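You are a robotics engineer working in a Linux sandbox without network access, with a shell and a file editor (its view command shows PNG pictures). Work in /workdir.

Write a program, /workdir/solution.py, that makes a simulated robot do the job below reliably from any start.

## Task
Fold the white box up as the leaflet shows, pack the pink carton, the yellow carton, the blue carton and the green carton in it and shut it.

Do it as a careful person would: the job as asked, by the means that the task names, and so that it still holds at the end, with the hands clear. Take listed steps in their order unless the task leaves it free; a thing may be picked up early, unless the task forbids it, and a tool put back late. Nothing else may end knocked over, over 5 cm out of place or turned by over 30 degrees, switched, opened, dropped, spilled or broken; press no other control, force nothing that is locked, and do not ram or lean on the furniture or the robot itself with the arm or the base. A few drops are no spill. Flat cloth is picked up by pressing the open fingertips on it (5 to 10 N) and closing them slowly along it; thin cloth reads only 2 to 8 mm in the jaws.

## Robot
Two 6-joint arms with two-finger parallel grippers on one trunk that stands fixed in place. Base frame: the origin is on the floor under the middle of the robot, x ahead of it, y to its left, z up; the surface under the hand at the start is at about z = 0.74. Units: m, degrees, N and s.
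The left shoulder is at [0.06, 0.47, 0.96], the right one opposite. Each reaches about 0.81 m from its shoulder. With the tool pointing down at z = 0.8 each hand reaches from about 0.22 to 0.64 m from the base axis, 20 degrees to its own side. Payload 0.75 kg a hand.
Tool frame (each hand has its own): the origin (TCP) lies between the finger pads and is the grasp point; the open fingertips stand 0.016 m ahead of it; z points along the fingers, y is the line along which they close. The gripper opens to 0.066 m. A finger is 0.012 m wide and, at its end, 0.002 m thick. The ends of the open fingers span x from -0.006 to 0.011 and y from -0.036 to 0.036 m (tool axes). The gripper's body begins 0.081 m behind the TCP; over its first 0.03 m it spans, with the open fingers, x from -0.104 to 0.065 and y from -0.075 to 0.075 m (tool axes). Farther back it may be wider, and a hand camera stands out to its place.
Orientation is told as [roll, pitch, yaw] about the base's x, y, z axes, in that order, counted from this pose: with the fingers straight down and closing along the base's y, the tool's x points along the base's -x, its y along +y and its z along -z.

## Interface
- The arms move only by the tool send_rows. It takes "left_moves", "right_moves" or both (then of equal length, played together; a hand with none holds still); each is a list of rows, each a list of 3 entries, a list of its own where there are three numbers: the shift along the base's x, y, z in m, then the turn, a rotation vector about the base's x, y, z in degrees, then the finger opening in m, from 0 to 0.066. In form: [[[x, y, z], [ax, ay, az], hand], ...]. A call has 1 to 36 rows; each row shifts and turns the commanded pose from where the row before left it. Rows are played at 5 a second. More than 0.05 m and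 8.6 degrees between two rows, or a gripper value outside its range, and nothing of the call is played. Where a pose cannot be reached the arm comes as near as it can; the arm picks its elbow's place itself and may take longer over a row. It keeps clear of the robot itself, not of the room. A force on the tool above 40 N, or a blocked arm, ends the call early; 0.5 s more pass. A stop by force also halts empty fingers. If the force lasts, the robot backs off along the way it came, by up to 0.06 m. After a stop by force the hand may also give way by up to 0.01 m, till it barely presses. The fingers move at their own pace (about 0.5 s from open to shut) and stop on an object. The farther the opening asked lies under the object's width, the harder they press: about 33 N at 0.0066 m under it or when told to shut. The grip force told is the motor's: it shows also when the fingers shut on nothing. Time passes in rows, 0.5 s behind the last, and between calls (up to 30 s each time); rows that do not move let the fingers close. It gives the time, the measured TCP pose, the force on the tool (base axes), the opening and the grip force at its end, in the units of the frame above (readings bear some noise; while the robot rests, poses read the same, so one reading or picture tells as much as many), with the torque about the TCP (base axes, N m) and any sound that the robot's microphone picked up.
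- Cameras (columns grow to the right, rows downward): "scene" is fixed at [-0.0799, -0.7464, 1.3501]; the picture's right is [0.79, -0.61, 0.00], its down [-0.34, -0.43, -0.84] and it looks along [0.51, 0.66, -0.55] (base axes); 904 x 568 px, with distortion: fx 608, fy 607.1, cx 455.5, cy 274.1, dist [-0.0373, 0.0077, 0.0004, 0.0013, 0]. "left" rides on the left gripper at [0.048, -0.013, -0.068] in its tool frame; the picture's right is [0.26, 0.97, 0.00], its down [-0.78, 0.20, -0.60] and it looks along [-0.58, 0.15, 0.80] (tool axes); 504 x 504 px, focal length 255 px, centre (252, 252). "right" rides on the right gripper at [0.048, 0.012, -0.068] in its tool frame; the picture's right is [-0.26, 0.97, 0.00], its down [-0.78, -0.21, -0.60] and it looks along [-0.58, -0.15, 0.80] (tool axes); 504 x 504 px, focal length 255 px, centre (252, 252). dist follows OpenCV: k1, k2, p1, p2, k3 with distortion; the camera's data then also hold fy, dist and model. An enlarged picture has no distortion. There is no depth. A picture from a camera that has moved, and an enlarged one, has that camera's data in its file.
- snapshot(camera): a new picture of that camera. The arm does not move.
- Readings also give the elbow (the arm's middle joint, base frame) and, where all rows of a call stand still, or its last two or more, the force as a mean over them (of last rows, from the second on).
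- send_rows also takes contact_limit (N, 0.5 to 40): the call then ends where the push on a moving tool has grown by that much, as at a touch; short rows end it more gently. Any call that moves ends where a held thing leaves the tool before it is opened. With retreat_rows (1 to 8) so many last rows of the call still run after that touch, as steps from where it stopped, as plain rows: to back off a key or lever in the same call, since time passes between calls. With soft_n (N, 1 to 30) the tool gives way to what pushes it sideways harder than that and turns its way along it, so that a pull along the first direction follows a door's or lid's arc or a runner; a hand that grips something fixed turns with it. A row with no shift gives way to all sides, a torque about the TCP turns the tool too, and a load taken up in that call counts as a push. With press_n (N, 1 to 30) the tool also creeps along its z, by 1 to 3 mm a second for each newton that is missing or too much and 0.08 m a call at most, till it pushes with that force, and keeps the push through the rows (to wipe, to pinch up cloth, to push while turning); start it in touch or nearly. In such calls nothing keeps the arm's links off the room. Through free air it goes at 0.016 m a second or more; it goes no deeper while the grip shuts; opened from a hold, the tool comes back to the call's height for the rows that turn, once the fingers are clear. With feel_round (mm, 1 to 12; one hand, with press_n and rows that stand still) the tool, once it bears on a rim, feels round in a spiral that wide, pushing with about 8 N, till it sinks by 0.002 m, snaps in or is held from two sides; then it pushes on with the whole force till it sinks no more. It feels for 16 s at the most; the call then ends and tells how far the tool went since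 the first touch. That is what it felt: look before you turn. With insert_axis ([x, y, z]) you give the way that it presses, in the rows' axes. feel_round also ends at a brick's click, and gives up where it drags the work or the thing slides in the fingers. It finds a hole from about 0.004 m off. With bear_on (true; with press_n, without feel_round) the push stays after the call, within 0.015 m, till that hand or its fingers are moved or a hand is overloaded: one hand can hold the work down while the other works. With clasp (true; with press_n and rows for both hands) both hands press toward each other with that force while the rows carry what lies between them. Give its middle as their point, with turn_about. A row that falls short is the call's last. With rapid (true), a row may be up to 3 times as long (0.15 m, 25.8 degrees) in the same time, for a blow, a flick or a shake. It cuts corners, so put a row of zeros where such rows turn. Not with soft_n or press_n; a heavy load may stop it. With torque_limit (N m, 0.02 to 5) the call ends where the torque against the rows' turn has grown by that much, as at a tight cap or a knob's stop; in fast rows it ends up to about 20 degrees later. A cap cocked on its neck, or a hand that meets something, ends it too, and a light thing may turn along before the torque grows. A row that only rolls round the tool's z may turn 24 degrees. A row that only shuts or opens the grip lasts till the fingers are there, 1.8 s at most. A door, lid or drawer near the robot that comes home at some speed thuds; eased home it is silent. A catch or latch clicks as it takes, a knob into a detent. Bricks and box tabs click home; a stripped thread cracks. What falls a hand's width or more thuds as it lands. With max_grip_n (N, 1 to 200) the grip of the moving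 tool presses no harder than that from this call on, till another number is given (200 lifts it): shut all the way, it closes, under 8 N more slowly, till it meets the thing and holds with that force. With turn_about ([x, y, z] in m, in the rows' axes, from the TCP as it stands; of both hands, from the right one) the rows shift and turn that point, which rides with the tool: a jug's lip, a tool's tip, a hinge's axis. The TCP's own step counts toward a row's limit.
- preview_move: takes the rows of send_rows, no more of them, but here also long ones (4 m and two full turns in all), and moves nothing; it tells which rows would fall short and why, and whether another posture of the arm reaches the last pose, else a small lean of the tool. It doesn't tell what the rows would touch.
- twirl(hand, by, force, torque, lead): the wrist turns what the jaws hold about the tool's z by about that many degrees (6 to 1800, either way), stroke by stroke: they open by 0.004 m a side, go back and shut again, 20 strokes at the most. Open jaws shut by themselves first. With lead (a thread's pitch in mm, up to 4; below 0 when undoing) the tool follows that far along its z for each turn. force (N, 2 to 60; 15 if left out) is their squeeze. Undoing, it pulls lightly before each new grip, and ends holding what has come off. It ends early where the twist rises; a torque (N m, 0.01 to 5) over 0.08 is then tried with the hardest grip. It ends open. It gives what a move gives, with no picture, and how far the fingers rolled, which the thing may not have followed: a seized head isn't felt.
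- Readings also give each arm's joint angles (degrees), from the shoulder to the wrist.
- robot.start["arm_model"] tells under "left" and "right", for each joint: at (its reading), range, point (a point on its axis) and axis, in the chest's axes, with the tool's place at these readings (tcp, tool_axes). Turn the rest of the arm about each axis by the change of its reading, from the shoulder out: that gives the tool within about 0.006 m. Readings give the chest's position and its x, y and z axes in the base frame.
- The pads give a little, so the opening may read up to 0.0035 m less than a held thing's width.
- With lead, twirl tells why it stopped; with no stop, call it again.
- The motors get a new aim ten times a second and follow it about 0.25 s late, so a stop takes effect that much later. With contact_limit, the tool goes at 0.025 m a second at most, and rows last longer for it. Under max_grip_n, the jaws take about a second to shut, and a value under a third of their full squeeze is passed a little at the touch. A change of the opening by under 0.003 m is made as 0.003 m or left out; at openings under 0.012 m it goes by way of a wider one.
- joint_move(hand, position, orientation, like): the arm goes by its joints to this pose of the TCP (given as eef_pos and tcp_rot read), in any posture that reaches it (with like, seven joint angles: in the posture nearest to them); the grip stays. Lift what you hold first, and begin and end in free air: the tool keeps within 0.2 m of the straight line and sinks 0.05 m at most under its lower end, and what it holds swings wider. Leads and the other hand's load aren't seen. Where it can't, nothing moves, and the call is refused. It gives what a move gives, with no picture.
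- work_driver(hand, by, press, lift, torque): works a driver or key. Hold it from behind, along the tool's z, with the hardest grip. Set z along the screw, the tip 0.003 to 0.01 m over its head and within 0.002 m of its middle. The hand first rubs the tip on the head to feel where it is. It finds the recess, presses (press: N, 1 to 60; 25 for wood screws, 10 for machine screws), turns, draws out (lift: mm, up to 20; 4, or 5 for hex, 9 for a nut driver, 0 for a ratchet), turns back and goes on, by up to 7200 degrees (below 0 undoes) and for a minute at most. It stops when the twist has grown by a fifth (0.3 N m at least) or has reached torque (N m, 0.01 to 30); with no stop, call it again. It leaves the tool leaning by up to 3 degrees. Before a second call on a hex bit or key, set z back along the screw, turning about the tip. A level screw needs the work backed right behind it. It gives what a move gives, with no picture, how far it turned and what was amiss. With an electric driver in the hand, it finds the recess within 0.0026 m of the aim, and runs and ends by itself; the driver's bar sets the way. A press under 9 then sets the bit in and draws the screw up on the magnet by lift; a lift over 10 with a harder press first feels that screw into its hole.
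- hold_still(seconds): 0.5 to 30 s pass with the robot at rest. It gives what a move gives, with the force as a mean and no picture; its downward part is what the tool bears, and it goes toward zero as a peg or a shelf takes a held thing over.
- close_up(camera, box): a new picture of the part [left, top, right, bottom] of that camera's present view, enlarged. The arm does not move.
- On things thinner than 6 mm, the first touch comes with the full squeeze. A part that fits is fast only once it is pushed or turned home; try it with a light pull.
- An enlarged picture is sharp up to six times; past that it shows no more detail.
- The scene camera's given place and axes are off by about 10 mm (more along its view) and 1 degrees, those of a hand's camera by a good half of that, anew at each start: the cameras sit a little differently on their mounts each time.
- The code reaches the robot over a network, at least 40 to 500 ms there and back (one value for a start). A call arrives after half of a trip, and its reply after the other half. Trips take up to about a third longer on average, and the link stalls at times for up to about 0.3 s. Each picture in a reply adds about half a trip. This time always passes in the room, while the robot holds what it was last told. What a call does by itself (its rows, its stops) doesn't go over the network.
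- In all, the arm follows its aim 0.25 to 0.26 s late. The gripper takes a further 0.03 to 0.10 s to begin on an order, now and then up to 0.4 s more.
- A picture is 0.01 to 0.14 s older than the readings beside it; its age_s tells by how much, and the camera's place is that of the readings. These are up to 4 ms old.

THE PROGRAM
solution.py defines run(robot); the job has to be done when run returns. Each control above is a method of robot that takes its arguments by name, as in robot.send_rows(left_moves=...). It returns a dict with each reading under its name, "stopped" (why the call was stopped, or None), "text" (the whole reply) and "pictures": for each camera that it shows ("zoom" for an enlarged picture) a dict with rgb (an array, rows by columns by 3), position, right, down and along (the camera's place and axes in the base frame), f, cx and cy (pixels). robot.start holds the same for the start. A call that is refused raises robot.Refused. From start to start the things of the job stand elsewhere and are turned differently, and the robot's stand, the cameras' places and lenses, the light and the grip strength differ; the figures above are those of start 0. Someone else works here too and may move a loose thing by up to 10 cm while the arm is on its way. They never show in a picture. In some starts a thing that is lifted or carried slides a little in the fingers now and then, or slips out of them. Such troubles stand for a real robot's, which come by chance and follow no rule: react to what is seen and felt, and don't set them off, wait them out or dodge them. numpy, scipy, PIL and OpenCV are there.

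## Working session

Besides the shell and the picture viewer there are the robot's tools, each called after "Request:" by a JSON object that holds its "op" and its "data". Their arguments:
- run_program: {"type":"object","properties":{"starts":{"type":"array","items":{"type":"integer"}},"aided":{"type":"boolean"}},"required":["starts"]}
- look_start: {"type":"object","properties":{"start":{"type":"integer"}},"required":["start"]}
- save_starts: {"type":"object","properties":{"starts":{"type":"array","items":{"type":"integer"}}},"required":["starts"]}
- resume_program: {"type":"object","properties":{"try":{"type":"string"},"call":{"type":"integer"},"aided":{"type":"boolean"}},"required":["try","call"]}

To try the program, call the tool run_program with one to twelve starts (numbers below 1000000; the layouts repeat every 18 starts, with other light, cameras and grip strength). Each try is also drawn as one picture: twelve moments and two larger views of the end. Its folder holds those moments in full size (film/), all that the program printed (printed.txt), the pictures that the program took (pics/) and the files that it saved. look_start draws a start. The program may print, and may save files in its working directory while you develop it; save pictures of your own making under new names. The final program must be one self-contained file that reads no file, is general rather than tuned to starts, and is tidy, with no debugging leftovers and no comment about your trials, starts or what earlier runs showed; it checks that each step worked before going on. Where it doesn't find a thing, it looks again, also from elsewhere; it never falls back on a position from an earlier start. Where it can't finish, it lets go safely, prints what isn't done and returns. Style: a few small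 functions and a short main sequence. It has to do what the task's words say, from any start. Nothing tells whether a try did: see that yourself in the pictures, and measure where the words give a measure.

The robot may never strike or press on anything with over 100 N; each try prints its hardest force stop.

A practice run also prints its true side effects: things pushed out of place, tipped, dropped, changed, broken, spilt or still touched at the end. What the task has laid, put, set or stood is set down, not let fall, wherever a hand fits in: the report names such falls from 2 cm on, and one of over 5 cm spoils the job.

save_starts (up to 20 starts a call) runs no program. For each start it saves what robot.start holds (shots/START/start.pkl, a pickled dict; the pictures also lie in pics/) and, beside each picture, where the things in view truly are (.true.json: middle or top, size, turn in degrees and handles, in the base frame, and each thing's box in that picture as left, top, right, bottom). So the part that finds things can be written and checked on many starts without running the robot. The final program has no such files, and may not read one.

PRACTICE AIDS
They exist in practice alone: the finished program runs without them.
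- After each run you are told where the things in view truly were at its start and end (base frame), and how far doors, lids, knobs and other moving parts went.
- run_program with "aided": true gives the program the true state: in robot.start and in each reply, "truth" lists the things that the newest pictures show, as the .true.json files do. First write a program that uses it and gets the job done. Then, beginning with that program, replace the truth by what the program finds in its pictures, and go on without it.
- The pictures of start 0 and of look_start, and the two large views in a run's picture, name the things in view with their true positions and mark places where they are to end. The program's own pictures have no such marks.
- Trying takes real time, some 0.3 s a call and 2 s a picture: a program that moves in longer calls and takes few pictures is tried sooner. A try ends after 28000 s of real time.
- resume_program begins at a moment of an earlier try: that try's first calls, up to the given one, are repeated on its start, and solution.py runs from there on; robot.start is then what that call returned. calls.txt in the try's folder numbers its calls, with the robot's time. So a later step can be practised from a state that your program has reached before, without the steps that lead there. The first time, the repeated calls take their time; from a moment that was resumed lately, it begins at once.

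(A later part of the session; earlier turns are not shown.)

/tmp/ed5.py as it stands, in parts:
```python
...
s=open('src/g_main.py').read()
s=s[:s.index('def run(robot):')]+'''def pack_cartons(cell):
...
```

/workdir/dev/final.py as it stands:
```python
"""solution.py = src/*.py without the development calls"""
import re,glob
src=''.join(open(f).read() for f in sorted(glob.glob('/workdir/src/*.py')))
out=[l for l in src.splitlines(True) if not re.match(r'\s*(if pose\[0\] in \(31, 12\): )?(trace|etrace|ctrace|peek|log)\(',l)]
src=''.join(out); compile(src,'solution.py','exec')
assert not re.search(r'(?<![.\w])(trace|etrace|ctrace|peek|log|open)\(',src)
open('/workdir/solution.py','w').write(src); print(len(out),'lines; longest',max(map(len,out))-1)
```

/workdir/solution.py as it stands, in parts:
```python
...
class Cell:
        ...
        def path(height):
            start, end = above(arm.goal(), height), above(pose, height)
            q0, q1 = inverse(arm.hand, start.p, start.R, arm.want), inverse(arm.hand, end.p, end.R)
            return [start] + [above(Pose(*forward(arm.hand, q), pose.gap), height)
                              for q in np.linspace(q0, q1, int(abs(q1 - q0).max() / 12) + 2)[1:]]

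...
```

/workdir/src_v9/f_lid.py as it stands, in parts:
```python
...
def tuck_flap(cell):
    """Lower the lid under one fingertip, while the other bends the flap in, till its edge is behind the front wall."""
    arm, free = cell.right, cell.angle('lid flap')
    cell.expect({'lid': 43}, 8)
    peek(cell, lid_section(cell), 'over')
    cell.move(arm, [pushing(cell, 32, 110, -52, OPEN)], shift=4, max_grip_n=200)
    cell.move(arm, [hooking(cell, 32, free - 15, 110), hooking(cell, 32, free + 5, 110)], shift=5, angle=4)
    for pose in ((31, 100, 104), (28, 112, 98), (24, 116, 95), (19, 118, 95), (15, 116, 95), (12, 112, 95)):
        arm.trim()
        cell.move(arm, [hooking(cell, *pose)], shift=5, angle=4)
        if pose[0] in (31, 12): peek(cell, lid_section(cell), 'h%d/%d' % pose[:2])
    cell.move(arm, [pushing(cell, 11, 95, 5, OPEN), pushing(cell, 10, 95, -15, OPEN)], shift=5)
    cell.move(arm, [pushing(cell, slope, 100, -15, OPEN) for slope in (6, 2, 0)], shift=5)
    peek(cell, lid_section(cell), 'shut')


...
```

```bash
cd /workdir && python3 - <<'EOF'
import sys; sys.path.insert(0,'dev'); from sub import *
sub('src/f_lid.py','for slope in (6, 2, 0)], shift=5)','for slope in (6, 2, -3)], shift=5)')
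EOF
python3 dev/final.py && cp solution.py dev/final_a.py && cp -r src src_v10 && export OMP_NUM_THREADS=1 OPENBLAS_NUM_THREADS=1 && grep -n "solution\|log" dev/mock.py | head -5
```

```text
1830 lines; longest 120
1:"""mock.py start: run solution.py against an ideal robot with no physics, to catch Python errors"""
4:exec(open('/workdir/solution.py').read())
```

Request:
{"op": "run_program", "data": {"starts": [113,114,115,116,117,118,119,120,121,122,124,125]}}

```text
start 113: the program ran to its end; ended at 1471 s after 719 calls; force stops 0; side effects: none; picture: runs/088_start113/film.png
truly, at the start (base frame, m): white box middle [0.459, -0.268, 0.741], turned 19.0 degrees; pink carton middle [0.532, 0.088, 0.76], turned -11.0 degrees; white box inside top [0.458, -0.266, 0.743], turned 19.0 degrees; yellow carton middle [0.597, 0.141, 0.76], turned -21.0 degrees; blue carton middle [0.566, 0.22, 0.76], turned -18.0 degrees; green carton middle [0.632, 0.273, 0.76], turned -8.0 degrees; white box back wall middle [0.423, -0.166, 0.741], turned to -0.0 degrees (shut 90.0, open 0.0); white box left back ear middle [0.307, -0.207, 0.741], turned to 0.0 degrees (shut 90.0, open 0.0); white box lid middle [0.389, -0.069, 0.741], turned to 0.0 degrees (shut 90.0, open 0.0); white box left lid wing middle [0.281, -0.103, 0.741], turned to 0.0 degrees (shut 90.0, open 0.0); white box left side middle [0.343, -0.309, 0.741], turned to 0.0 degrees (shut 90.0, open 0.0); white box right back ear middle [0.539, -0.126, 0.741], turned to 0.0 degrees (shut 90.0, open 0.0); white box right lid wing middle [0.494, -0.028, 0.741], turned to 0.0 degrees (shut 90.0, open 0.0); white box lid flap middle [0.356, 0.024, 0.741], turned to 0.0 degrees (shut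 90.0, open 0.0); white box right side middle [0.575, -0.227, 0.741], turned to 0.0 degrees (shut 90.0, open 0.0); white box front wall middle [0.495, -0.37, 0.741], turned to -0.0 degrees (shut 90.0, open 0.0)
truly, at the end (base frame, m): white box middle [0.372, -0.135, 0.741], turned 173.0 degrees; pink carton middle [0.409, -0.176, 0.754], turned -98.0 degrees; white box inside top [0.372, -0.137, 0.743], turned 173.0 degrees; yellow carton middle [0.33, -0.168, 0.754], turned -98.0 degrees; blue carton middle [0.417, -0.11, 0.754], turned -98.0 degrees; green carton middle [0.34, -0.098, 0.754], turned -98.0 degrees; white box back wall middle [0.362, -0.216, 0.768], turned to 89.9 degrees (shut 90.0, open 0.0); white box right back ear middle [0.295, -0.204, 0.768], turned to 89.6 degrees (shut 90.0, open 0.0); white box left back ear middle [0.429, -0.222, 0.768], turned to 89.6 degrees (shut 90.0, open 0.0); white box lid middle [0.372, -0.14, 0.791], turned to 92.6 degrees (shut 90.0, open 0.0); white box right side middle [0.277, -0.122, 0.768], turned to 89.5 degrees (shut 90.0, open 0.0); white box left side middle [0.468, -0.148, 0.768], turned to 89.5 degrees (shut 90.0, open 0.0); order board middle [0.58, 0.176, 0.744], turned -16.0 degrees; white box wall top middle [0.383, -0.057, 0.794], turned to 92.1 degrees (shut 90.0, open 0.0); white box inner wall middle [0.382, -0.061, 0.768], turned to 87.2 degrees (shut 90.0, open 0.0); white box front wall middle [0.383, -0.054, 0.768], turned to 89.5 degrees (shut 90.0, open 0.0)
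truly, parts that move: white box back wall turns from 90 (shut) to 0 (open) degrees: -0 at the start, -1 to 89.9 on the way, 89.9 at the end; white box left back ear turns from 90 (shut) to 0 (open) degrees: 0 at the start, -6.8 to 154.4 on the way, 89.6 at the end; white box lid turns from 90 (shut) to 0 (open) degrees: 0 at the start, -0.9 to 92.6 on the way, 92.6 at the end; white box left lid wing turns from 90 (shut) to 0 (open) degrees: 0 at the start, 0 to 171.2 on the way, 97.6 at the end; white box left side turns from 90 (shut) to 0 (open) degrees: 0 at the start, 0 to 137.9 on the way, 89.5 at the end; white box right back ear turns from 90 (shut) to 0 (open) degrees: 0 at the start, -3 to 154.3 on the way, 89.6 at the end; white box right lid wing turns from 90 (shut) to 0 (open) degrees: 0 at the start, 0 to 160.2 on the way, 90.6 at the end; white box lid flap turns from 90 (shut) to 0 (open) degrees: 0 at the start, 0 to 126.9 on the way, 87.6 at the end
Trying again: the right hand cannot get where it is needed.
Trying again: the right hand cannot get where it is needed.

start 114: the program ran to its end; ended at 1317 s after 694 calls; force stops 0; side effects: none; picture: runs/088_start114/film.png
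truly, at the start (base frame, m): white box middle [0.382, -0.172, 0.741], turned 167.0 degrees; pink carton middle [0.387, 0.116, 0.76], turned 9.0 degrees; white box inside top [0.382, -0.173, 0.743], turned 167.0 degrees; yellow carton middle [0.431, 0.188, 0.76], turned -1.0 degrees; blue carton middle [0.376, 0.252, 0.76], turned 2.0 degrees; green carton middle [0.42, 0.323, 0.76], turned 12.0 degrees; order board middle [0.404, 0.21, 0.744], turned 5.0 degrees; white box right front ear middle [0.287, -0.039, 0.741], turned to -0.0 degrees (shut 90.0, open 0.0); white box right side middle [0.262, -0.144, 0.741], turned to 0.0 degrees (shut 90.0, open 0.0); white box front wall middle [0.407, -0.066, 0.741], turned to -0.0 degrees (shut 90.0, open 0.0); white box wall top middle [0.413, -0.037, 0.741], turned to -0.0 degrees (shut 90.0, open 0.0); white box inner wall middle [0.42, -0.009, 0.741], turned to -0.0 degrees (shut 90.0, open 0.0); white box right back ear middle [0.238, -0.249, 0.741], turned to 0.0 degrees (shut 90.0, open 0.0); white box back wall middle [0.358, -0.277, 0.741], turned to -0.0 degrees (shut 90.0, open 0.0); white box left front ear middle [0.526, -0.095, 0.741], turned to -0.0 degrees (shut 90.0, open 0.0); white box left side middle [0.502, -0.2, 0.741], turned to 0.0 degrees (shut 90.0, open 0.0)
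truly, at the end (base frame, m): white box middle [0.333, -0.112, 0.741], turned 179.0 degrees; pink carton middle [0.371, -0.148, 0.754], turned -92.0 degrees; white box inside top [0.333, -0.114, 0.743], turned 179.0 degrees; yellow carton middle [0.29, -0.149, 0.754], turned -91.0 degrees; blue carton middle [0.376, -0.084, 0.754], turned -92.0 degrees; green carton middle [0.295, -0.082, 0.754], turned -91.0 degrees; order board middle [0.405, 0.209, 0.744], turned 5.0 degrees; white box back wall middle [0.332, -0.195, 0.768], turned to 87.7 degrees (shut 90.0, open 0.0); white box right back ear middle [0.265, -0.19, 0.768], turned to 89.5 degrees (shut 90.0, open 0.0); white box left back ear middle [0.399, -0.192, 0.768], turned to 89.5 degrees (shut 90.0, open 0.0); white box lid middle [0.333, -0.12, 0.793], turned to 93.4 degrees (shut 90.0, open 0.0); white box right lid wing middle [0.244, -0.115, 0.773], turned to 99.1 degrees (shut 90.0, open 0.0); white box wall top middle [0.334, -0.034, 0.794], turned to 92.1 degrees (shut 90.0, open 0.0); white box right side middle [0.236, -0.111, 0.768], turned to 89.6 degrees (shut 90.0, open 0.0); white box front wall middle [0.334, -0.031, 0.768], turned to 89.5 degrees (shut 90.0, open 0.0); white box left side middle [0.43, -0.114, 0.768], turned to 89.6 degrees (shut 90.0, open 0.0)
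truly, parts that move: white box right front ear turns from 90 (shut) to 0 (open) degrees: -0 at the start, -13.6 to 156.1 on the way, 89.6 at the end; white box right side turns from 90 (shut) to 0 (open) degrees: 0 at the start, 0 to 141.2 on the way, 89.6 at the end; white box front wall turns from 90 (shut) to 0 (open) degrees: -0 at the start, -0.7 to 91.1 on the way, 89.5 at the end; white box wall top turns from 90 (shut) to 0 (open) degrees: -0 at the start, -0.1 to 93.4 on the way, 92.1 at the end; white box inner wall turns from 90 (shut) to 0 (open) degrees: -0 at the start, -0 to 123.3 on the way, 87.1 at the end; white box right back ear turns from 90 (shut) to 0 (open) degrees: 0 at the start, -13.6 to 155 on the way, 89.5 at the end; white box back wall turns from 90 (shut) to 0 (open) degrees: -0 at the start, -1.4 to 87.7 on the way, 87.7 at the end; white box left front ear turns from 90 (shut) to 0 (open) degrees: -0 at the start, -15.6 to 153.1 on the way, 89.6 at the end

start 115: the program ran to its end; ended at 1320 s after 677 calls; force stops 0; side effects: none; picture: runs/088_start115/film.png
truly, at the start (base frame, m): white box middle [0.288, -0.178, 0.741], turned -165.0 degrees; pink carton middle [0.294, 0.178, 0.76], turned -41.0 degrees; white box inside top [0.289, -0.18, 0.743], turned -165.0 degrees; yellow carton middle [0.377, 0.19, 0.76], turned -51.0 degrees; blue carton middle [0.391, 0.274, 0.76], turned -48.0 degrees; green carton middle [0.474, 0.286, 0.76], turned -38.0 degrees; order board middle [0.377, 0.225, 0.744], turned -45.0 degrees; white box wall top middle [0.253, -0.044, 0.741], turned to -0.0 degrees (shut 90.0, open 0.0); white box inner wall middle [0.245, -0.016, 0.741], turned to -0.0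 degrees (shut 90.0, open 0.0); white box front wall middle [0.26, -0.073, 0.741], turned to -0.0 degrees (shut 90.0, open 0.0); white box left front ear middle [0.379, -0.042, 0.741], turned to -0.0 degrees (shut 90.0, open 0.0); white box left side middle [0.407, -0.146, 0.741], turned to 0.0 degrees (shut 90.0, open 0.0); white box right side middle [0.169, -0.21, 0.741], turned to 0.0 degrees (shut 90.0, open 0.0); white box back wall middle [0.316, -0.282, 0.741], turned to -0.0 degrees (shut 90.0, open 0.0); white box left back ear middle [0.435, -0.25, 0.741], turned to 0.0 degrees (shut 90.0, open 0.0); box leaflet middle [0.582, -0.233, 0.873], turned -90.0 degrees
truly, at the end (base frame, m): white box middle [0.33, -0.114, 0.741], turned -180.0 degrees; pink carton middle [0.369, -0.152, 0.754], turned -90.0 degrees; white box inside top [0.33, -0.115, 0.743], turned -180.0 degrees; yellow carton middle [0.29, -0.152, 0.754], turned -90.0 degrees; blue carton middle [0.369, -0.085, 0.754], turned -90.0 degrees; green carton middle [0.289, -0.085, 0.754], turned -91.0 degrees; order board middle [0.377, 0.225, 0.744], turned -45.0 degrees; white box back wall middle [0.331, -0.196, 0.768], turned to 87.7 degrees (shut 90.0, open 0.0); white box right back ear middle [0.263, -0.192, 0.768], turned to 89.5 degrees (shut 90.0, open 0.0); white box left back ear middle [0.398, -0.192, 0.768], turned to 89.5 degrees (shut 90.0, open 0.0); white box lid middle [0.33, -0.121, 0.793], turned to 93.2 degrees (shut 90.0, open 0.0); white box right lid wing middle [0.241, -0.118, 0.773], turned to 97.3 degrees (shut 90.0, open 0.0); white box wall top middle [0.33, -0.035, 0.794], turned to 92.4 degrees (shut 90.0, open 0.0); white box right side middle [0.234, -0.114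, 0.768], turned to 89.6 degrees (shut 90.0, open 0.0); box leaflet middle [0.609, -0.228, 0.873], turned -88.0 degrees; white box front wall middle [0.33, -0.032, 0.768], turned to 89.5 degrees (shut 90.0, open 0.0)
truly, parts that move: white box wall top turns from 90 (shut) to 0 (open) degrees: -0 at the start, -0.2 to 93.9 on the way, 92.4 at the end; white box inner wall turns from 90 (shut) to 0 (open) degrees: -0 at the start, -0 to 124.3 on the way, 86.8 at the end; white box front wall turns from 90 (shut) to 0 (open) degrees: -0 at the start, -3.1 to 91.5 on the way, 89.5 at the end; white box left front ear turns from 90 (shut) to 0 (open) degrees: -0 at the start, -12 to 151.6 on the way, 89.6 at the end; white box left side turns from 90 (shut) to 0 (open) degrees: 0 at the start, 0 to 140.4 on the way, 89.6 at the end; white box right side turns from 90 (shut) to 0 (open) degrees: 0 at the start, 0 to 141.9 on the way, 89.6 at the end; white box back wall turns from 90 (shut) to 0 (open) degrees: -0 at the start, -1.2 to 90.5 on the way, 87.7 at the end; white box left back ear turns from 90 (shut) to 0 (open) degrees: 0 at the start, -12 to 154 on the way, 89.5 at the end

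start 116: the program ran to its end; ended at 1361 s after 638 calls; force stops 0; side effects: none; picture: runs/088_start116/film.png
truly, at the start (base frame, m): white box middle [0.401, -0.199, 0.741], turned 172.0 degrees; pink carton middle [0.527, 0.21, 0.76], turned 131.0 degrees; white box inside top [0.4, -0.201, 0.743], turned 172.0 degrees; yellow carton middle [0.443, 0.209, 0.76], turned 121.0 degrees; blue carton middle [0.419, 0.128, 0.76], turned 124.0 degrees; green carton middle [0.335, 0.126, 0.76], turned 134.0 degrees; white box right front ear middle [0.294, -0.075, 0.741], turned to -0.0 degrees (shut 90.0, open 0.0); white box front wall middle [0.416, -0.092, 0.741], turned to -0.0 degrees (shut 90.0, open 0.0); white box wall top middle [0.42, -0.063, 0.741], turned to -0.0 degrees (shut 90.0, open 0.0); white box inner wall middle [0.425, -0.034, 0.741], turned to -0.0 degrees (shut 90.0, open 0.0); white box right side middle [0.279, -0.182, 0.741], turned to 0.0 degrees (shut 90.0, open 0.0); white box left front ear middle [0.538, -0.111, 0.741], turned to -0.0 degrees (shut 90.0, open 0.0); white box right back ear middle [0.263, -0.288, 0.741], turned to 0.0 degrees (shut 90.0, open 0.0); white box back wall middle [0.385, -0.307, 0.741], turned to -0.0 degrees (shut 90.0, open 0.0); white box left side middle [0.522, -0.217, 0.741], turned to 0.0 degrees (shut 90.0, open 0.0); order board middle [0.439, 0.175, 0.744], turned 127.0 degrees
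truly, at the end (base frame, m): white box middle [0.335, -0.107, 0.741], turned -180.0 degrees; pink carton middle [0.374, -0.145, 0.754], turned 90.0 degrees; white box inside top [0.335, -0.109, 0.743], turned -180.0 degrees; yellow carton middle [0.292, -0.146, 0.754], turned -91.0 degrees; blue carton middle [0.372, -0.078, 0.754], turned 89.0 degrees; green carton middle [0.293, -0.082, 0.754], turned 91.0 degrees; order board middle [0.439, 0.175, 0.744], turned 127.0 degrees; white box back wall middle [0.335, -0.189, 0.768], turned to 89.9 degrees (shut 90.0, open 0.0); white box right back ear middle [0.268, -0.186, 0.768], turned to 89.6 degrees (shut 90.0, open 0.0); white box left back ear middle [0.403, -0.185, 0.768], turned to 89.6 degrees (shut 90.0, open 0.0); white box lid middle [0.335, -0.112, 0.791], turned to 92.5 degrees (shut 90.0, open 0.0); white box wall top middle [0.335, -0.029, 0.795], turned to 90.2 degrees (shut 90.0, open 0.0); white box right side middle [0.238, -0.107, 0.768], turned to 89.5 degrees (shut 90.0, open 0.0); white box front wall middle [0.335, -0.025, 0.768], turned to 89.5 degrees (shut 90.0, open 0.0); white box left side middle [0.432, -0.107, 0.768], turned to 89.5 degrees (shut 90.0, open 0.0); white box inner wall middle [0.335, -0.032, 0.768], turned to 89.0 degrees (shut 90.0, open 0.0)
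truly, parts that move: white box right front ear turns from 90 (shut) to 0 (open) degrees: -0 at the start, -8.2 to 154.1 on the way, 89.6 at the end; white box front wall turns from 90 (shut) to 0 (open) degrees: -0 at the start, -1.5 to 92.8 on the way, 89.5 at the end; white box wall top turns from 90 (shut) to 0 (open) degrees: -0 at the start, -0.2 to 91.1 on the way, 90.2 at the end; white box inner wall turns from 90 (shut) to 0 (open) degrees: -0 at the start, -0 to 122.5 on the way, 89 at the end; white box right side turns from 90 (shut) to 0 (open) degrees: 0 at the start, 0 to 138.6 on the way, 89.5 at the end; white box left front ear turns from 90 (shut) to 0 (open) degrees: -0 at the start, -14.9 to 152.4 on the way, 89.6 at the end; white box right back ear turns from 90 (shut) to 0 (open) degrees: 0 at the start, -8.1 to 154.7 on the way, 89.6 at the end; white box back wall turns from 90 (shut) to 0 (open) degrees: -0 at the start, -1 to 89.9 on the way, 89.9 at the end

start 117: the program ran to its end; ended at 1399 s after 610 calls; force stops 0; side effects: none; picture: runs/088_start117/film.png
truly, at the start (base frame, m): white box middle [0.271, -0.125, 0.741], turned 163.0 degrees; pink carton middle [0.517, 0.299, 0.76], turned 118.0 degrees; white box inside top [0.27, -0.127, 0.743], turned 163.0 degrees; yellow carton middle [0.435, 0.317, 0.76], turned 108.0 degrees; blue carton middle [0.393, 0.243, 0.76], turned 111.0 degrees; green carton middle [0.311, 0.261, 0.76], turned 121.0 degrees; white box front wall middle [0.302, -0.022, 0.741], turned to -0.0 degrees (shut 90.0, open 0.0); white box wall top middle [0.31, 0.007, 0.741], turned to -0.0 degrees (shut 90.0, open 0.0); white box inner wall middle [0.319, 0.035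, 0.741], turned to -0.0 degrees (shut 90.0, open 0.0); white box right front ear middle [0.184, 0.013, 0.741], turned to -0.0 degrees (shut 90.0, open 0.0); order board middle [0.423, 0.284, 0.744], turned 114.0 degrees; white box left front ear middle [0.419, -0.058, 0.741], turned to -0.0 degrees (shut 90.0, open 0.0); white box right side middle [0.153, -0.09, 0.741], turned to -0.0 degrees (shut 90.0, open 0.0); white box left side middle [0.388, -0.161, 0.741], turned to 0.0 degrees (shut 90.0, open 0.0); white box back wall middle [0.239, -0.229, 0.741], turned to -0.0 degrees (shut 90.0, open 0.0); white box left back ear middle [0.357, -0.264, 0.741], turned to 0.0 degrees (shut 90.0, open 0.0)
truly, at the end (base frame, m): white box middle [0.329, -0.114, 0.741], turned -180.0 degrees; pink carton middle [0.366, -0.146, 0.754], turned -91.0 degrees; white box inside top [0.329, -0.116, 0.743], turned -180.0 degrees; yellow carton middle [0.289, -0.151, 0.754], turned -91.0 degrees; blue carton middle [0.368, -0.084, 0.754], turned -90.0 degrees; green carton middle [0.288, -0.09, 0.754], turned 88.0 degrees; order board middle [0.423, 0.284, 0.744], turned 114.0 degrees; white box back wall middle [0.33, -0.196, 0.768], turned to 89.7 degrees (shut 90.0, open 0.0); white box right back ear middle [0.262, -0.193, 0.768], turned to 89.6 degrees (shut 90.0, open 0.0); white box left back ear middle [0.397, -0.192, 0.768], turned to 89.8 degrees (shut 90.0, open 0.0); white box lid middle [0.329, -0.119, 0.791], turned to 92.8 degrees (shut 90.0, open 0.0); white box right lid wing middle [0.239, -0.117, 0.771], turned to 94.4 degrees (shut 90.0, open 0.0); white box right side middle [0.233, -0.114, 0.768], turned to 89.5 degrees (shut 90.0, open 0.0); white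 box wall top middle [0.329, -0.036, 0.794], turned to 91.1 degrees (shut 90.0, open 0.0); white box left side middle [0.426, -0.114, 0.768], turned to 89.5 degrees (shut 90.0, open 0.0); box leaflet middle [0.618, -0.22, 0.873], turned -85.0 degrees
truly, parts that move: white box front wall turns from 90 (shut) to 0 (open) degrees: -0 at the start, -2 to 91.1 on the way, 89.5 at the end; white box wall top turns from 90 (shut) to 0 (open) degrees: -0 at the start, -0.1 to 91.9 on the way, 91.1 at the end; white box inner wall turns from 90 (shut) to 0 (open) degrees: -0 at the start, -0 to 124.8 on the way, 88.1 at the end; white box right front ear turns from 90 (shut) to 0 (open) degrees: -0 at the start, -10.2 to 153.6 on the way, 89.6 at the end; white box left front ear turns from 90 (shut) to 0 (open) degrees: -0 at the start, -4.4 to 149 on the way, 89.6 at the end; white box right side turns from 90 (shut) to 0 (open) degrees: -0 at the start, -0 to 139.6 on the way, 89.5 at the end; white box left side turns from 90 (shut) to 0 (open) degrees: 0 at the start, 0 to 136.8 on the way, 89.5 at the end; white box back wall turns from 90 (shut) to 0 (open) degrees: -0 at the start, -1.5 to 90.5 on the way, 89.7 at the end

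start 118: the program ran to its end; ended at 1239 s after 619 calls; force stops 0; side effects: none; picture: runs/088_start118/film.png
truly, at the start (base frame, m): white box middle [0.31, -0.148, 0.741], turned -167.0 degrees; pink carton middle [0.562, 0.123, 0.76], turned 68.0 degrees; white box inside top [0.311, -0.149, 0.743], turned -167.0 degrees; yellow carton middle [0.523, 0.198, 0.76], turned 58.0 degrees; blue carton middle [0.44, 0.183, 0.76], turned 61.0 degrees; green carton middle [0.401, 0.258, 0.76], turned 71.0 degrees; white box front wall middle [0.285, -0.042, 0.741], turned to -0.0 degrees (shut 90.0, open 0.0); white box left side middle [0.43, -0.119, 0.741], turned to 0.0 degrees (shut 90.0, open 0.0); white box wall top middle [0.278, -0.013, 0.741], turned to -0.0 degrees (shut 90.0, open 0.0); white box left front ear middle [0.405, -0.014, 0.741], turned to -0.0 degrees (shut 90.0, open 0.0); white box back wall middle [0.336, -0.253, 0.741], turned to -0.0 degrees (shut 90.0, open 0.0); white box inner wall middle [0.271, 0.015, 0.741], turned to -0.0 degrees (shut 90.0, open 0.0); white box right side middle [0.191, -0.176, 0.741], turned to 0.0 degrees (shut 90.0, open 0.0); white box left back ear middle [0.455, -0.224, 0.741], turned to 0.0 degrees (shut 90.0, open 0.0); white box right back ear middle [0.216, -0.281, 0.741], turned to 0.0 degrees (shut 90.0, open 0.0); order board middle [0.49, 0.186, 0.744], turned 64.0 degrees
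truly, at the end (base frame, m): white box middle [0.336, -0.111, 0.741], turned 179.0 degrees; pink carton middle [0.371, -0.151, 0.754], turned 77.0 degrees; white box inside top [0.335, -0.113, 0.743], turned 179.0 degrees; yellow carton middle [0.296, -0.151, 0.754], turned -78.0 degrees; blue carton middle [0.374, -0.084, 0.754], turned -91.0 degrees; green carton middle [0.292, -0.082, 0.754], turned -91.0 degrees; white box back wall middle [0.335, -0.194, 0.768], turned to 87.6 degrees (shut 90.0, open 0.0); order board middle [0.49, 0.186, 0.744], turned 64.0 degrees; white box right back ear middle [0.267, -0.189, 0.768], turned to 89.5 degrees (shut 90.0, open 0.0); white box lid middle [0.335, -0.118, 0.795], turned to 91.9 degrees (shut 90.0, open 0.0); box leaflet middle [0.612, -0.245, 0.873], turned -83.0 degrees; white box right lid wing middle [0.245, -0.114, 0.775], turned to 93.1 degrees (shut 90.0, open 0.0); white box wall top middle [0.336, -0.033, 0.795], turned to 90.0 degrees (shut 90.0, open 0.0); white box right side middle [0.239, -0.11, 0.768], turned to 89.5 degrees (shut 90.0, open 0.0); white box front wall middle [0.336, -0.029, 0.768], turned to 89.5 degrees (shut 90.0, open 0.0); white box left side middle [0.432, -0.112, 0.768], turned to 89.5 degrees (shut 90.0, open 0.0)
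truly, parts that move: white box front wall turns from 90 (shut) to 0 (open) degrees: -0 at the start, -1.7 to 91.7 on the way, 89.5 at the end; white box left side turns from 90 (shut) to 0 (open) degrees: 0 at the start, 0 to 141.3 on the way, 89.5 at the end; white box wall top turns from 90 (shut) to 0 (open) degrees: -0 at the start, -0.1 to 90.5 on the way, 90 at the end; white box left front ear turns from 90 (shut) to 0 (open) degrees: -0 at the start, -13.7 to 147.5 on the way, 89.6 at the end; white box back wall turns from 90 (shut) to 0 (open) degrees: -0 at the start, -1.5 to 90.5 on the way, 87.6 at the end; white box inner wall turns from 90 (shut) to 0 (open) degrees: -0 at the start, -0 to 123.1 on the way, 89.2 at the end; white box right side turns from 90 (shut) to 0 (open) degrees: 0 at the start, 0 to 138.4 on the way, 89.5 at the end; white box left back ear turns from 90 (shut) to 0 (open) degrees: 0 at the start, -13.7 to 153.7 on the way, 89.5 at the end

start 119: the program ran to its end; ended at 1260 s after 653 calls; force stops 2, the hardest at 42 N; side effects: none; picture: runs/088_start119/film.png
truly, at the start (base frame, m): white box middle [0.324, -0.144, 0.741], turned -169.0 degrees; pink carton middle [0.306, 0.193, 0.76], turned -84.0 degrees; white box inside top [0.324, -0.146, 0.743], turned -169.0 degrees; yellow carton middle [0.376, 0.146, 0.76], turned -94.0 degrees; blue carton middle [0.442, 0.198, 0.76], turned -91.0 degrees; green carton middle [0.512, 0.15, 0.76], turned -81.0 degrees; order board middle [0.399, 0.171, 0.744], turned -88.0 degrees; white box front wall middle [0.303, -0.038, 0.741], turned to -0.0 degrees (shut 90.0, open 0.0); white box left side middle [0.444, -0.12, 0.741], turned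 to 0.0 degrees (shut 90.0, open 0.0); white box wall top middle [0.297, -0.008, 0.741], turned to -0.0 degrees (shut 90.0, open 0.0); white box left front ear middle [0.423, -0.015, 0.741], turned to -0.0 degrees (shut 90.0, open 0.0); white box inner wall middle [0.291, 0.02, 0.741], turned to -0.0 degrees (shut 90.0, open 0.0); white box back wall middle [0.345, -0.25, 0.741], turned to -0.0 degrees (shut 90.0, open 0.0); white box right side middle [0.203, -0.168, 0.741], turned to 0.0 degrees (shut 90.0, open 0.0); white box left back ear middle [0.465, -0.226, 0.741], turned to 0.0 degrees (shut 90.0, open 0.0); white box right back ear middle [0.224, -0.273, 0.741], turned to 0.0 degrees (shut 90.0, open 0.0)
truly, at the end (base frame, m): white box middle [0.331, -0.109, 0.741], turned 180.0 degrees; pink carton middle [0.37, -0.146, 0.754], turned 90.0 degrees; white box inside top [0.331, -0.11, 0.743], turned 180.0 degrees; yellow carton middle [0.289, -0.143, 0.754], turned 90.0 degrees; blue carton middle [0.369, -0.081, 0.754], turned 90.0 degrees; green carton middle [0.288, -0.078, 0.754], turned -90.0 degrees; order board middle [0.399, 0.172, 0.744], turned -88.0 degrees; white box back wall middle [0.331, -0.191, 0.768], turned to 88.3 degrees (shut 90.0, open 0.0); white box right back ear middle [0.263, -0.187, 0.768], turned to 89.7 degrees (shut 90.0, open 0.0); white box left back ear middle [0.398, -0.188, 0.768], turned to 89.5 degrees (shut 90.0, open 0.0); white box lid middle [0.331, -0.115, 0.791], turned to 94.0 degrees (shut 90.0, open 0.0); white box right lid wing middle [0.242, -0.112, 0.771], turned to 97.4 degrees (shut 90.0, open 0.0); white box wall top middle [0.332, -0.03, 0.795], turned to 90.0 degrees (shut 90.0, open 0.0);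 white box right side middle [0.235, -0.108, 0.768], turned to 89.6 degrees (shut 90.0, open 0.0); white box left side middle [0.428, -0.109, 0.768], turned to 89.6 degrees (shut 90.0, open 0.0); white box front wall middle [0.332, -0.027, 0.768], turned to 89.5 degrees (shut 90.0, open 0.0)
truly, parts that move: white box front wall turns from 90 (shut) to 0 (open) degrees: -0 at the start, -2.5 to 94.5 on the way, 89.5 at the end; white box left side turns from 90 (shut) to 0 (open) degrees: 0 at the start, 0 to 138.5 on the way, 89.6 at the end; white box wall top turns from 90 (shut) to 0 (open) degrees: -0 at the start, -0.1 to 90.5 on the way, 90 at the end; white box left front ear turns from 90 (shut) to 0 (open) degrees: -0 at the start, -8 to 150.9 on the way, 89.6 at the end; white box inner wall turns from 90 (shut) to 0 (open) degrees: -0 at the start, -0 to 122.8 on the way, 89.2 at the end; white box back wall turns from 90 (shut) to 0 (open) degrees: -0 at the start, -1.5 to 90.5 on the way, 88.3 at the end; white box right side turns from 90 (shut) to 0 (open) degrees: 0 at the start, 0 to 139.8 on the way, 89.6 at the end; white box left back ear turns from 90 (shut) to 0 (open) degrees: 0 at the start, -8 to 153.9 on the way, 89.5 at the end
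Trying again: the right hand cannot get where it is needed.
Trying again: the right hand cannot get where it is needed.

start 120: the program ran to its end; ended at 1538 s after 676 calls; force stops 0; side effects: none; picture: runs/088_start120/film.png
truly, at the start (base frame, m): white box middle [0.391, -0.272, 0.741], turned -170.0 degrees; pink carton middle [0.608, 0.053, 0.76], turned 94.0 degrees; white box inside top [0.391, -0.274, 0.743], turned -170.0 degrees; yellow carton middle [0.54, 0.103, 0.76], turned 84.0 degrees; blue carton middle [0.472, 0.053, 0.76], turned 87.0 degrees; green carton middle [0.404, 0.103, 0.76], turned 97.0 degrees; white box front wall middle [0.372, -0.166, 0.741], turned to -0.0 degrees (shut 90.0, open 0.0); white box wall top middle [0.366, -0.136, 0.741], turned to -0.0 degrees (shut 90.0, open 0.0); white box inner wall middle [0.361, -0.107, 0.741], turned to -0.0 degrees (shut 90.0, open 0.0); white box right front ear middle [0.251, -0.188, 0.741], turned to -0.0 degrees (shut 90.0, open 0.0); white box right side middle [0.27, -0.294, 0.741], turned to 0.0 degrees (shut 90.0, open 0.0); white box left front ear middle [0.493, -0.144, 0.741], turned to -0.0 degrees (shut 90.0, open 0.0); white box left side middle [0.512, -0.25, 0.741], turned to 0.0 degrees (shut 90.0, open 0.0); white box back wall middle [0.411, -0.379, 0.741], turned to -0.0 degrees (shut 90.0, open 0.0); white box right back ear middle [0.289, -0.4, 0.741], turned to 0.0 degrees (shut 90.0, open 0.0); white box left back ear middle [0.531, -0.356, 0.741], turned to 0.0 degrees (shut 90.0, open 0.0)
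truly, at the end (base frame, m): white box middle [0.346, -0.127, 0.741], turned -179.0 degrees; pink carton middle [0.384, -0.164, 0.754], turned 79.0 degrees; white box inside top [0.346, -0.129, 0.743], turned -179.0 degrees; yellow carton middle [0.306, -0.164, 0.754], turned 90.0 degrees; blue carton middle [0.386, -0.098, 0.754], turned 90.0 degrees; green carton middle [0.306, -0.096, 0.754], turned -90.0 degrees; white box back wall middle [0.347, -0.21, 0.768], turned to 87.8 degrees (shut 90.0, open 0.0); white box right back ear middle [0.28, -0.206, 0.768], turned to 89.5 degrees (shut 90.0, open 0.0); white box left back ear middle [0.415, -0.205, 0.768], turned to 89.5 degrees (shut 90.0, open 0.0); white box lid middle [0.347, -0.134, 0.792], turned to 94.2 degrees (shut 90.0, open 0.0); white box right lid wing middle [0.256, -0.133, 0.771], turned to 94.8 degrees (shut 90.0, open 0.0); white box right side middle [0.25, -0.128, 0.768], turned to 89.7 degrees (shut 90.0, open 0.0); white box left side middle [0.443, -0.126, 0.768], turned to 89.7 degrees (shut 90.0, open 0.0); order board middle [0.516, 0.081, 0.744], turned 89.0 degrees; white box wall top middle [0.345, -0.048, 0.794], turned to 91.4 degrees (shut 90.0, open 0.0); white box front wall middle [0.345, -0.045, 0.768], turned to 89.5 degrees (shut 90.0, open 0.0)
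truly, parts that move: white box front wall turns from 90 (shut) to 0 (open) degrees: -0 at the start, -3.5 to 92.8 on the way, 89.5 at the end; white box wall top turns from 90 (shut) to 0 (open) degrees: -0 at the start, -0.1 to 91.7 on the way, 91.4 at the end; white box inner wall turns from 90 (shut) to 0 (open) degrees: -0 at the start, -0 to 124.7 on the way, 87.8 at the end; white box right front ear turns from 90 (shut) to 0 (open) degrees: -0 at the start, -14.8 to 153.6 on the way, 89.6 at the end; white box right side turns from 90 (shut) to 0 (open) degrees: 0 at the start, 0 to 141.8 on the way, 89.7 at the end; white box left front ear turns from 90 (shut) to 0 (open) degrees: -0 at the start, -11.4 to 150.5 on the way, 89.6 at the end; white box left side turns from 90 (shut) to 0 (open) degrees: 0 at the start, 0 to 140.2 on the way, 89.7 at the end; white box back wall turns from 90 (shut) to 0 (open) degrees: -0 at the start, -1.6 to 87.8 on the way, 87.8 at the end
Trying again: the left hand cannot get where it is needed.
Trying again: the left hand cannot get where it is needed.
Trying again: the left hand cannot get where it is needed.

start 121: the program ran to its end; ended at 1393 s after 582 calls; force stops 1, the hardest at 40 N; side effects: none; picture: runs/088_start121/film.png
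truly, at the start (base frame, m): white box middle [0.339, -0.235, 0.741], turned -179.0 degrees; pink carton middle [0.549, 0.082, 0.76], turned 29.0 degrees; white box inside top [0.339, -0.237, 0.743], turned -179.0 degrees; yellow carton middle [0.566, 0.164, 0.76], turned 19.0 degrees; blue carton middle [0.492, 0.205, 0.76], turned 22.0 degrees; green carton middle [0.509, 0.288, 0.76], turned 32.0 degrees; white box wall top middle [0.337, -0.097, 0.741], turned to -0.0 degrees (shut 90.0, open 0.0); white box front wall middle [0.337, -0.127, 0.741], turned to -0.0 degrees (shut 90.0, open 0.0); white box inner wall middle [0.337, -0.068, 0.741], turned to -0.0 degrees (shut 90.0, open 0.0); white box right front ear middle [0.214, -0.13, 0.741], turned to -0.0 degrees (shut 90.0, open 0.0); white box left front ear middle [0.46, -0.126, 0.741], turned to -0.0 degrees (shut 90.0, open 0.0); white box right side middle [0.216, -0.237, 0.741], turned to -0.0 degrees (shut 90.0, open 0.0); white box left side middle [0.462, -0.234, 0.741], turned to 0.0 degrees (shut 90.0, open 0.0); white box back wall middle [0.34, -0.344, 0.741], turned to -0.0 degrees (shut 90.0, open 0.0); white box right back ear middle [0.217, -0.345, 0.741], turned to 0.0 degrees (shut 90.0, open 0.0); white box left back ear middle [0.463, -0.341, 0.741], turned to 0.0 degrees (shut 90.0, open 0.0)
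truly, at the end (base frame, m): white box middle [0.34, -0.119, 0.741], turned -179.0 degrees; pink carton middle [0.382, -0.157, 0.754], turned -80.0 degrees; white box inside top [0.34, -0.121, 0.743], turned -179.0 degrees; yellow carton middle [0.299, -0.153, 0.754], turned -90.0 degrees; blue carton middle [0.378, -0.088, 0.754], turned -89.0 degrees; green carton middle [0.299, -0.094, 0.754], turned -90.0 degrees; white box back wall middle [0.34, -0.202, 0.768], turned to 87.7 degrees (shut 90.0, open 0.0); white box right back ear middle [0.273, -0.198, 0.768], turned to 89.5 degrees (shut 90.0, open 0.0); white box left back ear middle [0.408, -0.197, 0.768], turned to 89.5 degrees (shut 90.0, open 0.0); white box lid middle [0.34, -0.126, 0.793], turned to 93.2 degrees (shut 90.0, open 0.0); order board middle [0.533, 0.176, 0.744], turned 25.0 degrees; white box right lid wing middle [0.25, -0.124, 0.773], turned to 95.7 degrees (shut 90.0, open 0.0); white box right side middle [0.243, -0.12, 0.768], turned to 89.6 degrees (shut 90.0, open 0.0); white box left side middle [0.436, -0.118, 0.768], turned to 89.6 degrees (shut 90.0, open 0.0); white box wall top middle [0.339, -0.04, 0.794], turned to 92.6 degrees (shut 90.0, open 0.0); white box front wall middle [0.339, -0.037, 0.768], turned to 89.5 degrees (shut 90.0, open 0.0)
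truly, parts that move: white box wall top turns from 90 (shut) to 0 (open) degrees: -0 at the start, -0.1 to 93 on the way, 92.6 at the end; white box front wall turns from 90 (shut) to 0 (open) degrees: -0 at the start, -2.1 to 91.2 on the way, 89.5 at the end; white box inner wall turns from 90 (shut) to 0 (open) degrees: -0 at the start, -0 to 124.5 on the way, 86.6 at the end; white box right front ear turns from 90 (shut) to 0 (open) degrees: -0 at the start, -1.4 to 153.8 on the way, 89.6 at the end; white box left front ear turns from 90 (shut) to 0 (open) degrees: -0 at the start, -8.6 to 149.1 on the way, 89.6 at the end; white box right side turns from 90 (shut) to 0 (open) degrees: -0 at the start, -0 to 134.9 on the way, 89.6 at the end; white box left side turns from 90 (shut) to 0 (open) degrees: 0 at the start, 0 to 138.8 on the way, 89.6 at the end; white box back wall turns from 90 (shut) to 0 (open) degrees: -0 at the start, -1.5 to 87.7 on the way, 87.7 at the end
Trying again: the right hand cannot get where it is needed.

start 122: the program ran to its end; ended at 1284 s after 678 calls; force stops 0; side effects: none; picture: runs/088_start122/film.png
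truly, at the start (base frame, m): white box middle [0.281, -0.232, 0.741], turned 174.0 degrees; pink carton middle [0.298, 0.085, 0.76], turned 6.0 degrees; white box inside top [0.281, -0.234, 0.743], turned 174.0 degrees; yellow carton middle [0.346, 0.155, 0.76], turned -4.0 degrees; blue carton middle [0.294, 0.221, 0.76], turned -1.0 degrees; green carton middle [0.342, 0.291, 0.76], turned 9.0 degrees; white box wall top middle [0.296, -0.095, 0.741], turned to -0.0 degrees (shut 90.0, open 0.0); white box front wall middle [0.293, -0.124, 0.741], turned to -0.0 degrees (shut 90.0, open 0.0); white box inner wall middle [0.299, -0.065, 0.741], turned to -0.0 degrees (shut 90.0, open 0.0); order board middle [0.32, 0.178, 0.744], turned 2.0 degrees; white box left front ear middle [0.415, -0.138, 0.741], turned to -0.0 degrees (shut 90.0, open 0.0); white box left side middle [0.404, -0.245, 0.741], turned to 0.0 degrees (shut 90.0, open 0.0); box leaflet middle [0.595, -0.21, 0.873], turned -93.0 degrees; white box back wall middle [0.269, -0.34, 0.741], turned to -0.0 degrees (shut 90.0, open 0.0); white box left back ear middle [0.392, -0.352, 0.741], turned to 0.0 degrees (shut 90.0, open 0.0); white box lid middle [0.258, -0.442, 0.741], turned to 0.0 degrees (shut 90.0, open 0.0)
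truly, at the end (base frame, m): white box middle [0.329, -0.111, 0.741], turned -180.0 degrees; pink carton middle [0.372, -0.144, 0.754], turned -90.0 degrees; white box inside top [0.329, -0.113, 0.743], turned -180.0 degrees; yellow carton middle [0.29, -0.147, 0.754], turned -90.0 degrees; blue carton middle [0.372, -0.08, 0.754], turned -89.0 degrees; green carton middle [0.288, -0.08, 0.754], turned -89.0 degrees; order board middle [0.32, 0.178, 0.744], turned 2.0 degrees; white box back wall middle [0.329, -0.193, 0.768], turned to 89.6 degrees (shut 90.0, open 0.0); white box right back ear middle [0.262, -0.19, 0.768], turned to 89.6 degrees (shut 90.0, open 0.0); white box left back ear middle [0.397, -0.189, 0.768], turned to 89.6 degrees (shut 90.0, open 0.0); white box lid middle [0.329, -0.116, 0.791], turned to 92.9 degrees (shut 90.0, open 0.0); white box right lid wing middle [0.238, -0.115, 0.771], turned to 93.5 degrees (shut 90.0, open 0.0); white box wall top middle [0.328, -0.033, 0.795], turned to 90.5 degrees (shut 90.0, open 0.0); white box right side middle [0.232, -0.112, 0.768], turned to 90.8 degrees (shut 90.0, open 0.0); white box left side middle [0.425, -0.11, 0.768], turned to 89.5 degrees (shut 90.0, open 0.0); white box front wall middle [0.328, -0.029, 0.768], turned to 89.5 degrees (shut 90.0, open 0.0)
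truly, parts that move: white box wall top turns from 90 (shut) to 0 (open) degrees: -0 at the start, -0.1 to 91.1 on the way, 90.5 at the end; white box front wall turns from 90 (shut) to 0 (open) degrees: -0 at the start, -1.4 to 93.3 on the way, 89.5 at the end; white box inner wall turns from 90 (shut) to 0 (open) degrees: -0 at the start, -0 to 124 on the way, 88.7 at the end; white box left front ear turns from 90 (shut) to 0 (open) degrees: -0 at the start, -7.3 to 154.2 on the way, 89.6 at the end; white box left side turns from 90 (shut) to 0 (open) degrees: 0 at the start, 0 to 138.2 on the way, 89.5 at the end; white box back wall turns from 90 (shut) to 0 (open) degrees: -0 at the start, -1.2 to 90.5 on the way, 89.6 at the end; white box left back ear turns from 90 (shut) to 0 (open) degrees: 0 at the start, -7.3 to 152.7 on the way, 89.6 at the end; white box lid turns from 90 (shut) to 0 (open) degrees: 0 at the start, -0.7 to 92.9 on the way, 92.9 at the end
Trying again: the right hand cannot get where it is needed.

start 124: the program ran to its end; ended at 1210 s after 624 calls; force stops 0; side effects: none; picture: runs/088_start124/film.png
truly, at the start (base frame, m): white box middle [0.451, -0.238, 0.741], turned 158.0 degrees; pink carton middle [0.585, 0.193, 0.76], turned 113.0 degrees; white box inside top [0.451, -0.239, 0.743], turned 158.0 degrees; yellow carton middle [0.505, 0.219, 0.76], turned 103.0 degrees; blue carton middle [0.457, 0.149, 0.76], turned 106.0 degrees; green carton middle [0.376, 0.174, 0.76], turned 116.0 degrees; white box right front ear middle [0.377, -0.092, 0.741], turned to -0.0 degrees (shut 90.0, open 0.0); white box right side middle [0.337, -0.192, 0.741], turned to 0.0 degrees (shut 90.0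, open 0.0); white box front wall middle [0.492, -0.137, 0.741], turned to -0.0 degrees (shut 90.0, open 0.0); white box wall top middle [0.503, -0.109, 0.741], turned to -0.0 degrees (shut 90.0, open 0.0); white box inner wall middle [0.514, -0.082, 0.741], turned to -0.0 degrees (shut 90.0, open 0.0); white box right back ear middle [0.297, -0.292, 0.741], turned to 0.0 degrees (shut 90.0, open 0.0); white box back wall middle [0.411, -0.338, 0.741], turned to -0.0 degrees (shut 90.0, open 0.0); white box left front ear middle [0.605, -0.184, 0.741], turned to -0.0 degrees (shut 90.0, open 0.0); order board middle [0.49, 0.187, 0.744], turned 109.0 degrees; white box left side middle [0.566, -0.283, 0.741], turned to 0.0 degrees (shut 90.0, open 0.0)
truly, at the end (base frame, m): white box middle [0.381, -0.157, 0.741], turned 172.0 degrees; pink carton middle [0.414, -0.2, 0.754], turned 82.0 degrees; white box inside top [0.381, -0.159, 0.743], turned 172.0 degrees; yellow carton middle [0.333, -0.19, 0.754], turned -98.0 degrees; blue carton middle [0.421, -0.137, 0.754], turned -98.0 degrees; green carton middle [0.343, -0.124, 0.754], turned -98.0 degrees; white box back wall middle [0.37, -0.238, 0.768], turned to 89.5 degrees (shut 90.0, open 0.0); white box right back ear middle [0.304, -0.226, 0.768], turned to 89.6 degrees (shut 90.0, open 0.0); order board middle [0.49, 0.187, 0.744], turned 109.0 degrees; white box lid middle [0.381, -0.163, 0.791], turned to 92.9 degrees (shut 90.0, open 0.0); white box right side middle [0.286, -0.144, 0.768], turned to 89.5 degrees (shut 90.0, open 0.0); white box left side middle [0.477, -0.171, 0.768], turned to 89.5 degrees (shut 90.0, open 0.0); white box wall top middle [0.392, -0.08, 0.795], turned to 89.9 degrees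 (shut 90.0, open 0.0); white box inner wall middle [0.392, -0.084, 0.768], turned to 89.3 degrees (shut 90.0, open 0.0); white box front wall middle [0.393, -0.076, 0.768], turned to 89.5 degrees (shut 90.0, open 0.0)
truly, parts that move: white box right front ear turns from 90 (shut) to 0 (open) degrees: -0 at the start, -11.4 to 152.5 on the way, 89.6 at the end; white box right side turns from 90 (shut) to 0 (open) degrees: 0 at the start, 0 to 140.1 on the way, 89.5 at the end; white box front wall turns from 90 (shut) to 0 (open) degrees: -0 at the start, -2 to 92.5 on the way, 89.5 at the end; white box wall top turns from 90 (shut) to 0 (open) degrees: -0 at the start, -0.2 to 90.8 on the way, 89.9 at the end; white box inner wall turns from 90 (shut) to 0 (open) degrees: -0 at the start, -0 to 123 on the way, 89.3 at the end; white box right back ear turns from 90 (shut) to 0 (open) degrees: 0 at the start, -11.4 to 156 on the way, 89.6 at the end; white box back wall turns from 90 (shut) to 0 (open) degrees: -0 at the start, -0.9 to 89.5 on the way, 89.5 at the end; white box left front ear turns from 90 (shut) to 0 (open) degrees: -0 at the start, -8.2 to 152.4 on the way, 89.6 at the end

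start 125: the program ran to its end; ended at 1203 s after 626 calls; force stops 0; side effects: none; picture: runs/088_start125/film.png
truly, at the start (base frame, m): white box middle [0.42, -0.116, 0.741], turned 164.0 degrees; pink carton middle [0.524, 0.198, 0.76], turned -60.0 degrees; white box inside top [0.419, -0.117, 0.743], turned 164.0 degrees; yellow carton middle [0.607, 0.183, 0.76], turned -70.0 degrees; blue carton middle [0.646, 0.258, 0.76], turned -67.0 degrees; green carton middle [0.729, 0.243, 0.76], turned -57.0 degrees; white box right side middle [0.302, -0.081, 0.741], turned to -0.0 degrees (shut 90.0, open 0.0); white box right front ear middle [0.332, 0.022, 0.741], turned to -0.0 degrees (shut 90.0, open 0.0); white box right back ear middle [0.272, -0.184, 0.741], turned to 0.0 degrees (shut 90.0, open 0.0); white box front wall middle [0.45, -0.012, 0.741], turned to -0.0 degrees (shut 90.0, open 0.0); white box back wall middle [0.389, -0.22, 0.741], turned to -0.0 degrees (shut 90.0, open 0.0); white box wall top middle [0.459, 0.017, 0.741], turned to -0.0 degrees (shut 90.0, open 0.0); white box inner wall middle [0.467, 0.045, 0.741], turned to -0.0 degrees (shut 90.0, open 0.0); white box left side middle [0.538, -0.15, 0.741], turned to 0.0 degrees (shut 90.0, open 0.0); white box right lid wing middle [0.252, -0.29, 0.741], turned to 0.0 degrees (shut 90.0, open 0.0); white box lid middle [0.36, -0.318, 0.741], turned to -0.0 degrees (shut 90.0, open 0.0)
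truly, at the end (base frame, m): white box middle [0.371, -0.141, 0.741], turned 172.0 degrees; pink carton middle [0.405, -0.184, 0.754], turned -98.0 degrees; white box inside top [0.371, -0.143, 0.743], turned 172.0 degrees; yellow carton middle [0.325, -0.173, 0.754], turned -98.0 degrees; blue carton middle [0.413, -0.12, 0.754], turned -98.0 degrees; green carton middle [0.333, -0.107, 0.754], turned -108.0 degrees; white box back wall middle [0.359, -0.223, 0.768], turned to 87.7 degrees (shut 90.0, open 0.0); white box right back ear middle [0.293, -0.209, 0.768], turned to 89.5 degrees (shut 90.0, open 0.0); white box left back ear middle [0.426, -0.229, 0.768], turned to 89.5 degrees (shut 90.0, open 0.0); white box lid middle [0.37, -0.148, 0.794], turned to 92.5 degrees (shut 90.0, open 0.0); white box right lid wing middle [0.281, -0.132, 0.774], turned to 94.1 degrees (shut 90.0, open 0.0); white box right side middle [0.275, -0.128, 0.768], turned to 89.6 degrees (shut 90.0, open 0.0); white box left side middle [0.467, -0.155, 0.768], turned to 89.6 degrees (shut 90.0, open 0.0); order board middle [0.617, 0.216, 0.744], turned -64.0 degrees; white box wall top middle [0.382, -0.064, 0.794], turned to 92.3 degrees (shut 90.0, open 0.0); white box lid flap middle [0.381, -0.072, 0.772], turned to 87.2 degrees (shut 90.0, open 0.0)
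truly, parts that move: white box right side turns from 90 (shut) to 0 (open) degrees: -0 at the start, -0 to 139.3 on the way, 89.6 at the end; white box right front ear turns from 90 (shut) to 0 (open) degrees: -0 at the start, -9.7 to 155.1 on the way, 89.6 at the end; white box right back ear turns from 90 (shut) to 0 (open) degrees: 0 at the start, -9.7 to 156.1 on the way, 89.5 at the end; white box front wall turns from 90 (shut) to 0 (open) degrees: -0 at the start, -1.9 to 90.6 on the way, 89.5 at the end; white box back wall turns from 90 (shut) to 0 (open) degrees: -0 at the start, -1 to 90.5 on the way, 87.7 at the end; white box wall top turns from 90 (shut) to 0 (open) degrees: -0 at the start, -0.1 to 93.9 on the way, 92.3 at the end; white box inner wall turns from 90 (shut) to 0 (open) degrees: -0 at the start, -0 to 126.5 on the way, 86.9 at the end; white box left side turns from 90 (shut) to 0 (open) degrees: 0 at the start, 0 to 142 on the way, 89.6 at the end
```

```bash
cd /workdir && export OMP_NUM_THREADS=1 && python3 - <<'EOF'
import cv2,numpy as np,glob
ims=[]
for d in sorted(glob.glob('runs/088_*')):
    p=sorted(glob.glob(d+'/pics/*right*.png'))[-1]; im=cv2.resize(cv2.imread(p)[:380,60:],(350,300),interpolation=cv2.INTER_AREA)
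    cv2.putText(im,d[-3:],(5,20),0,.7,(0,255,255),2); ims.append(im)
cv2.imwrite('pics/s.png',np.vstack([np.hstack(ims[i:i+4]) for i in (0,4,8)]))
EOF
for s in 113 119 120 121 122; do echo "== $s"; grep -i "stop\|reach\|short\|meet" runs/088_start$s/calls.txt | grep -v "held thing" | cut -c1-200 | head -5; done; head -3 runs/088_start120/calls.txt | cut -c1-200; ls runs/088_start120 | head
```

```text
== 113
== 119
== 120
== 121
== 122
1 1.2 s hold_still
2 6.3 s send_rows
3 11.0 s send_rows
calls.txt
film
film.png
pics
printed.txt
solution.py
```

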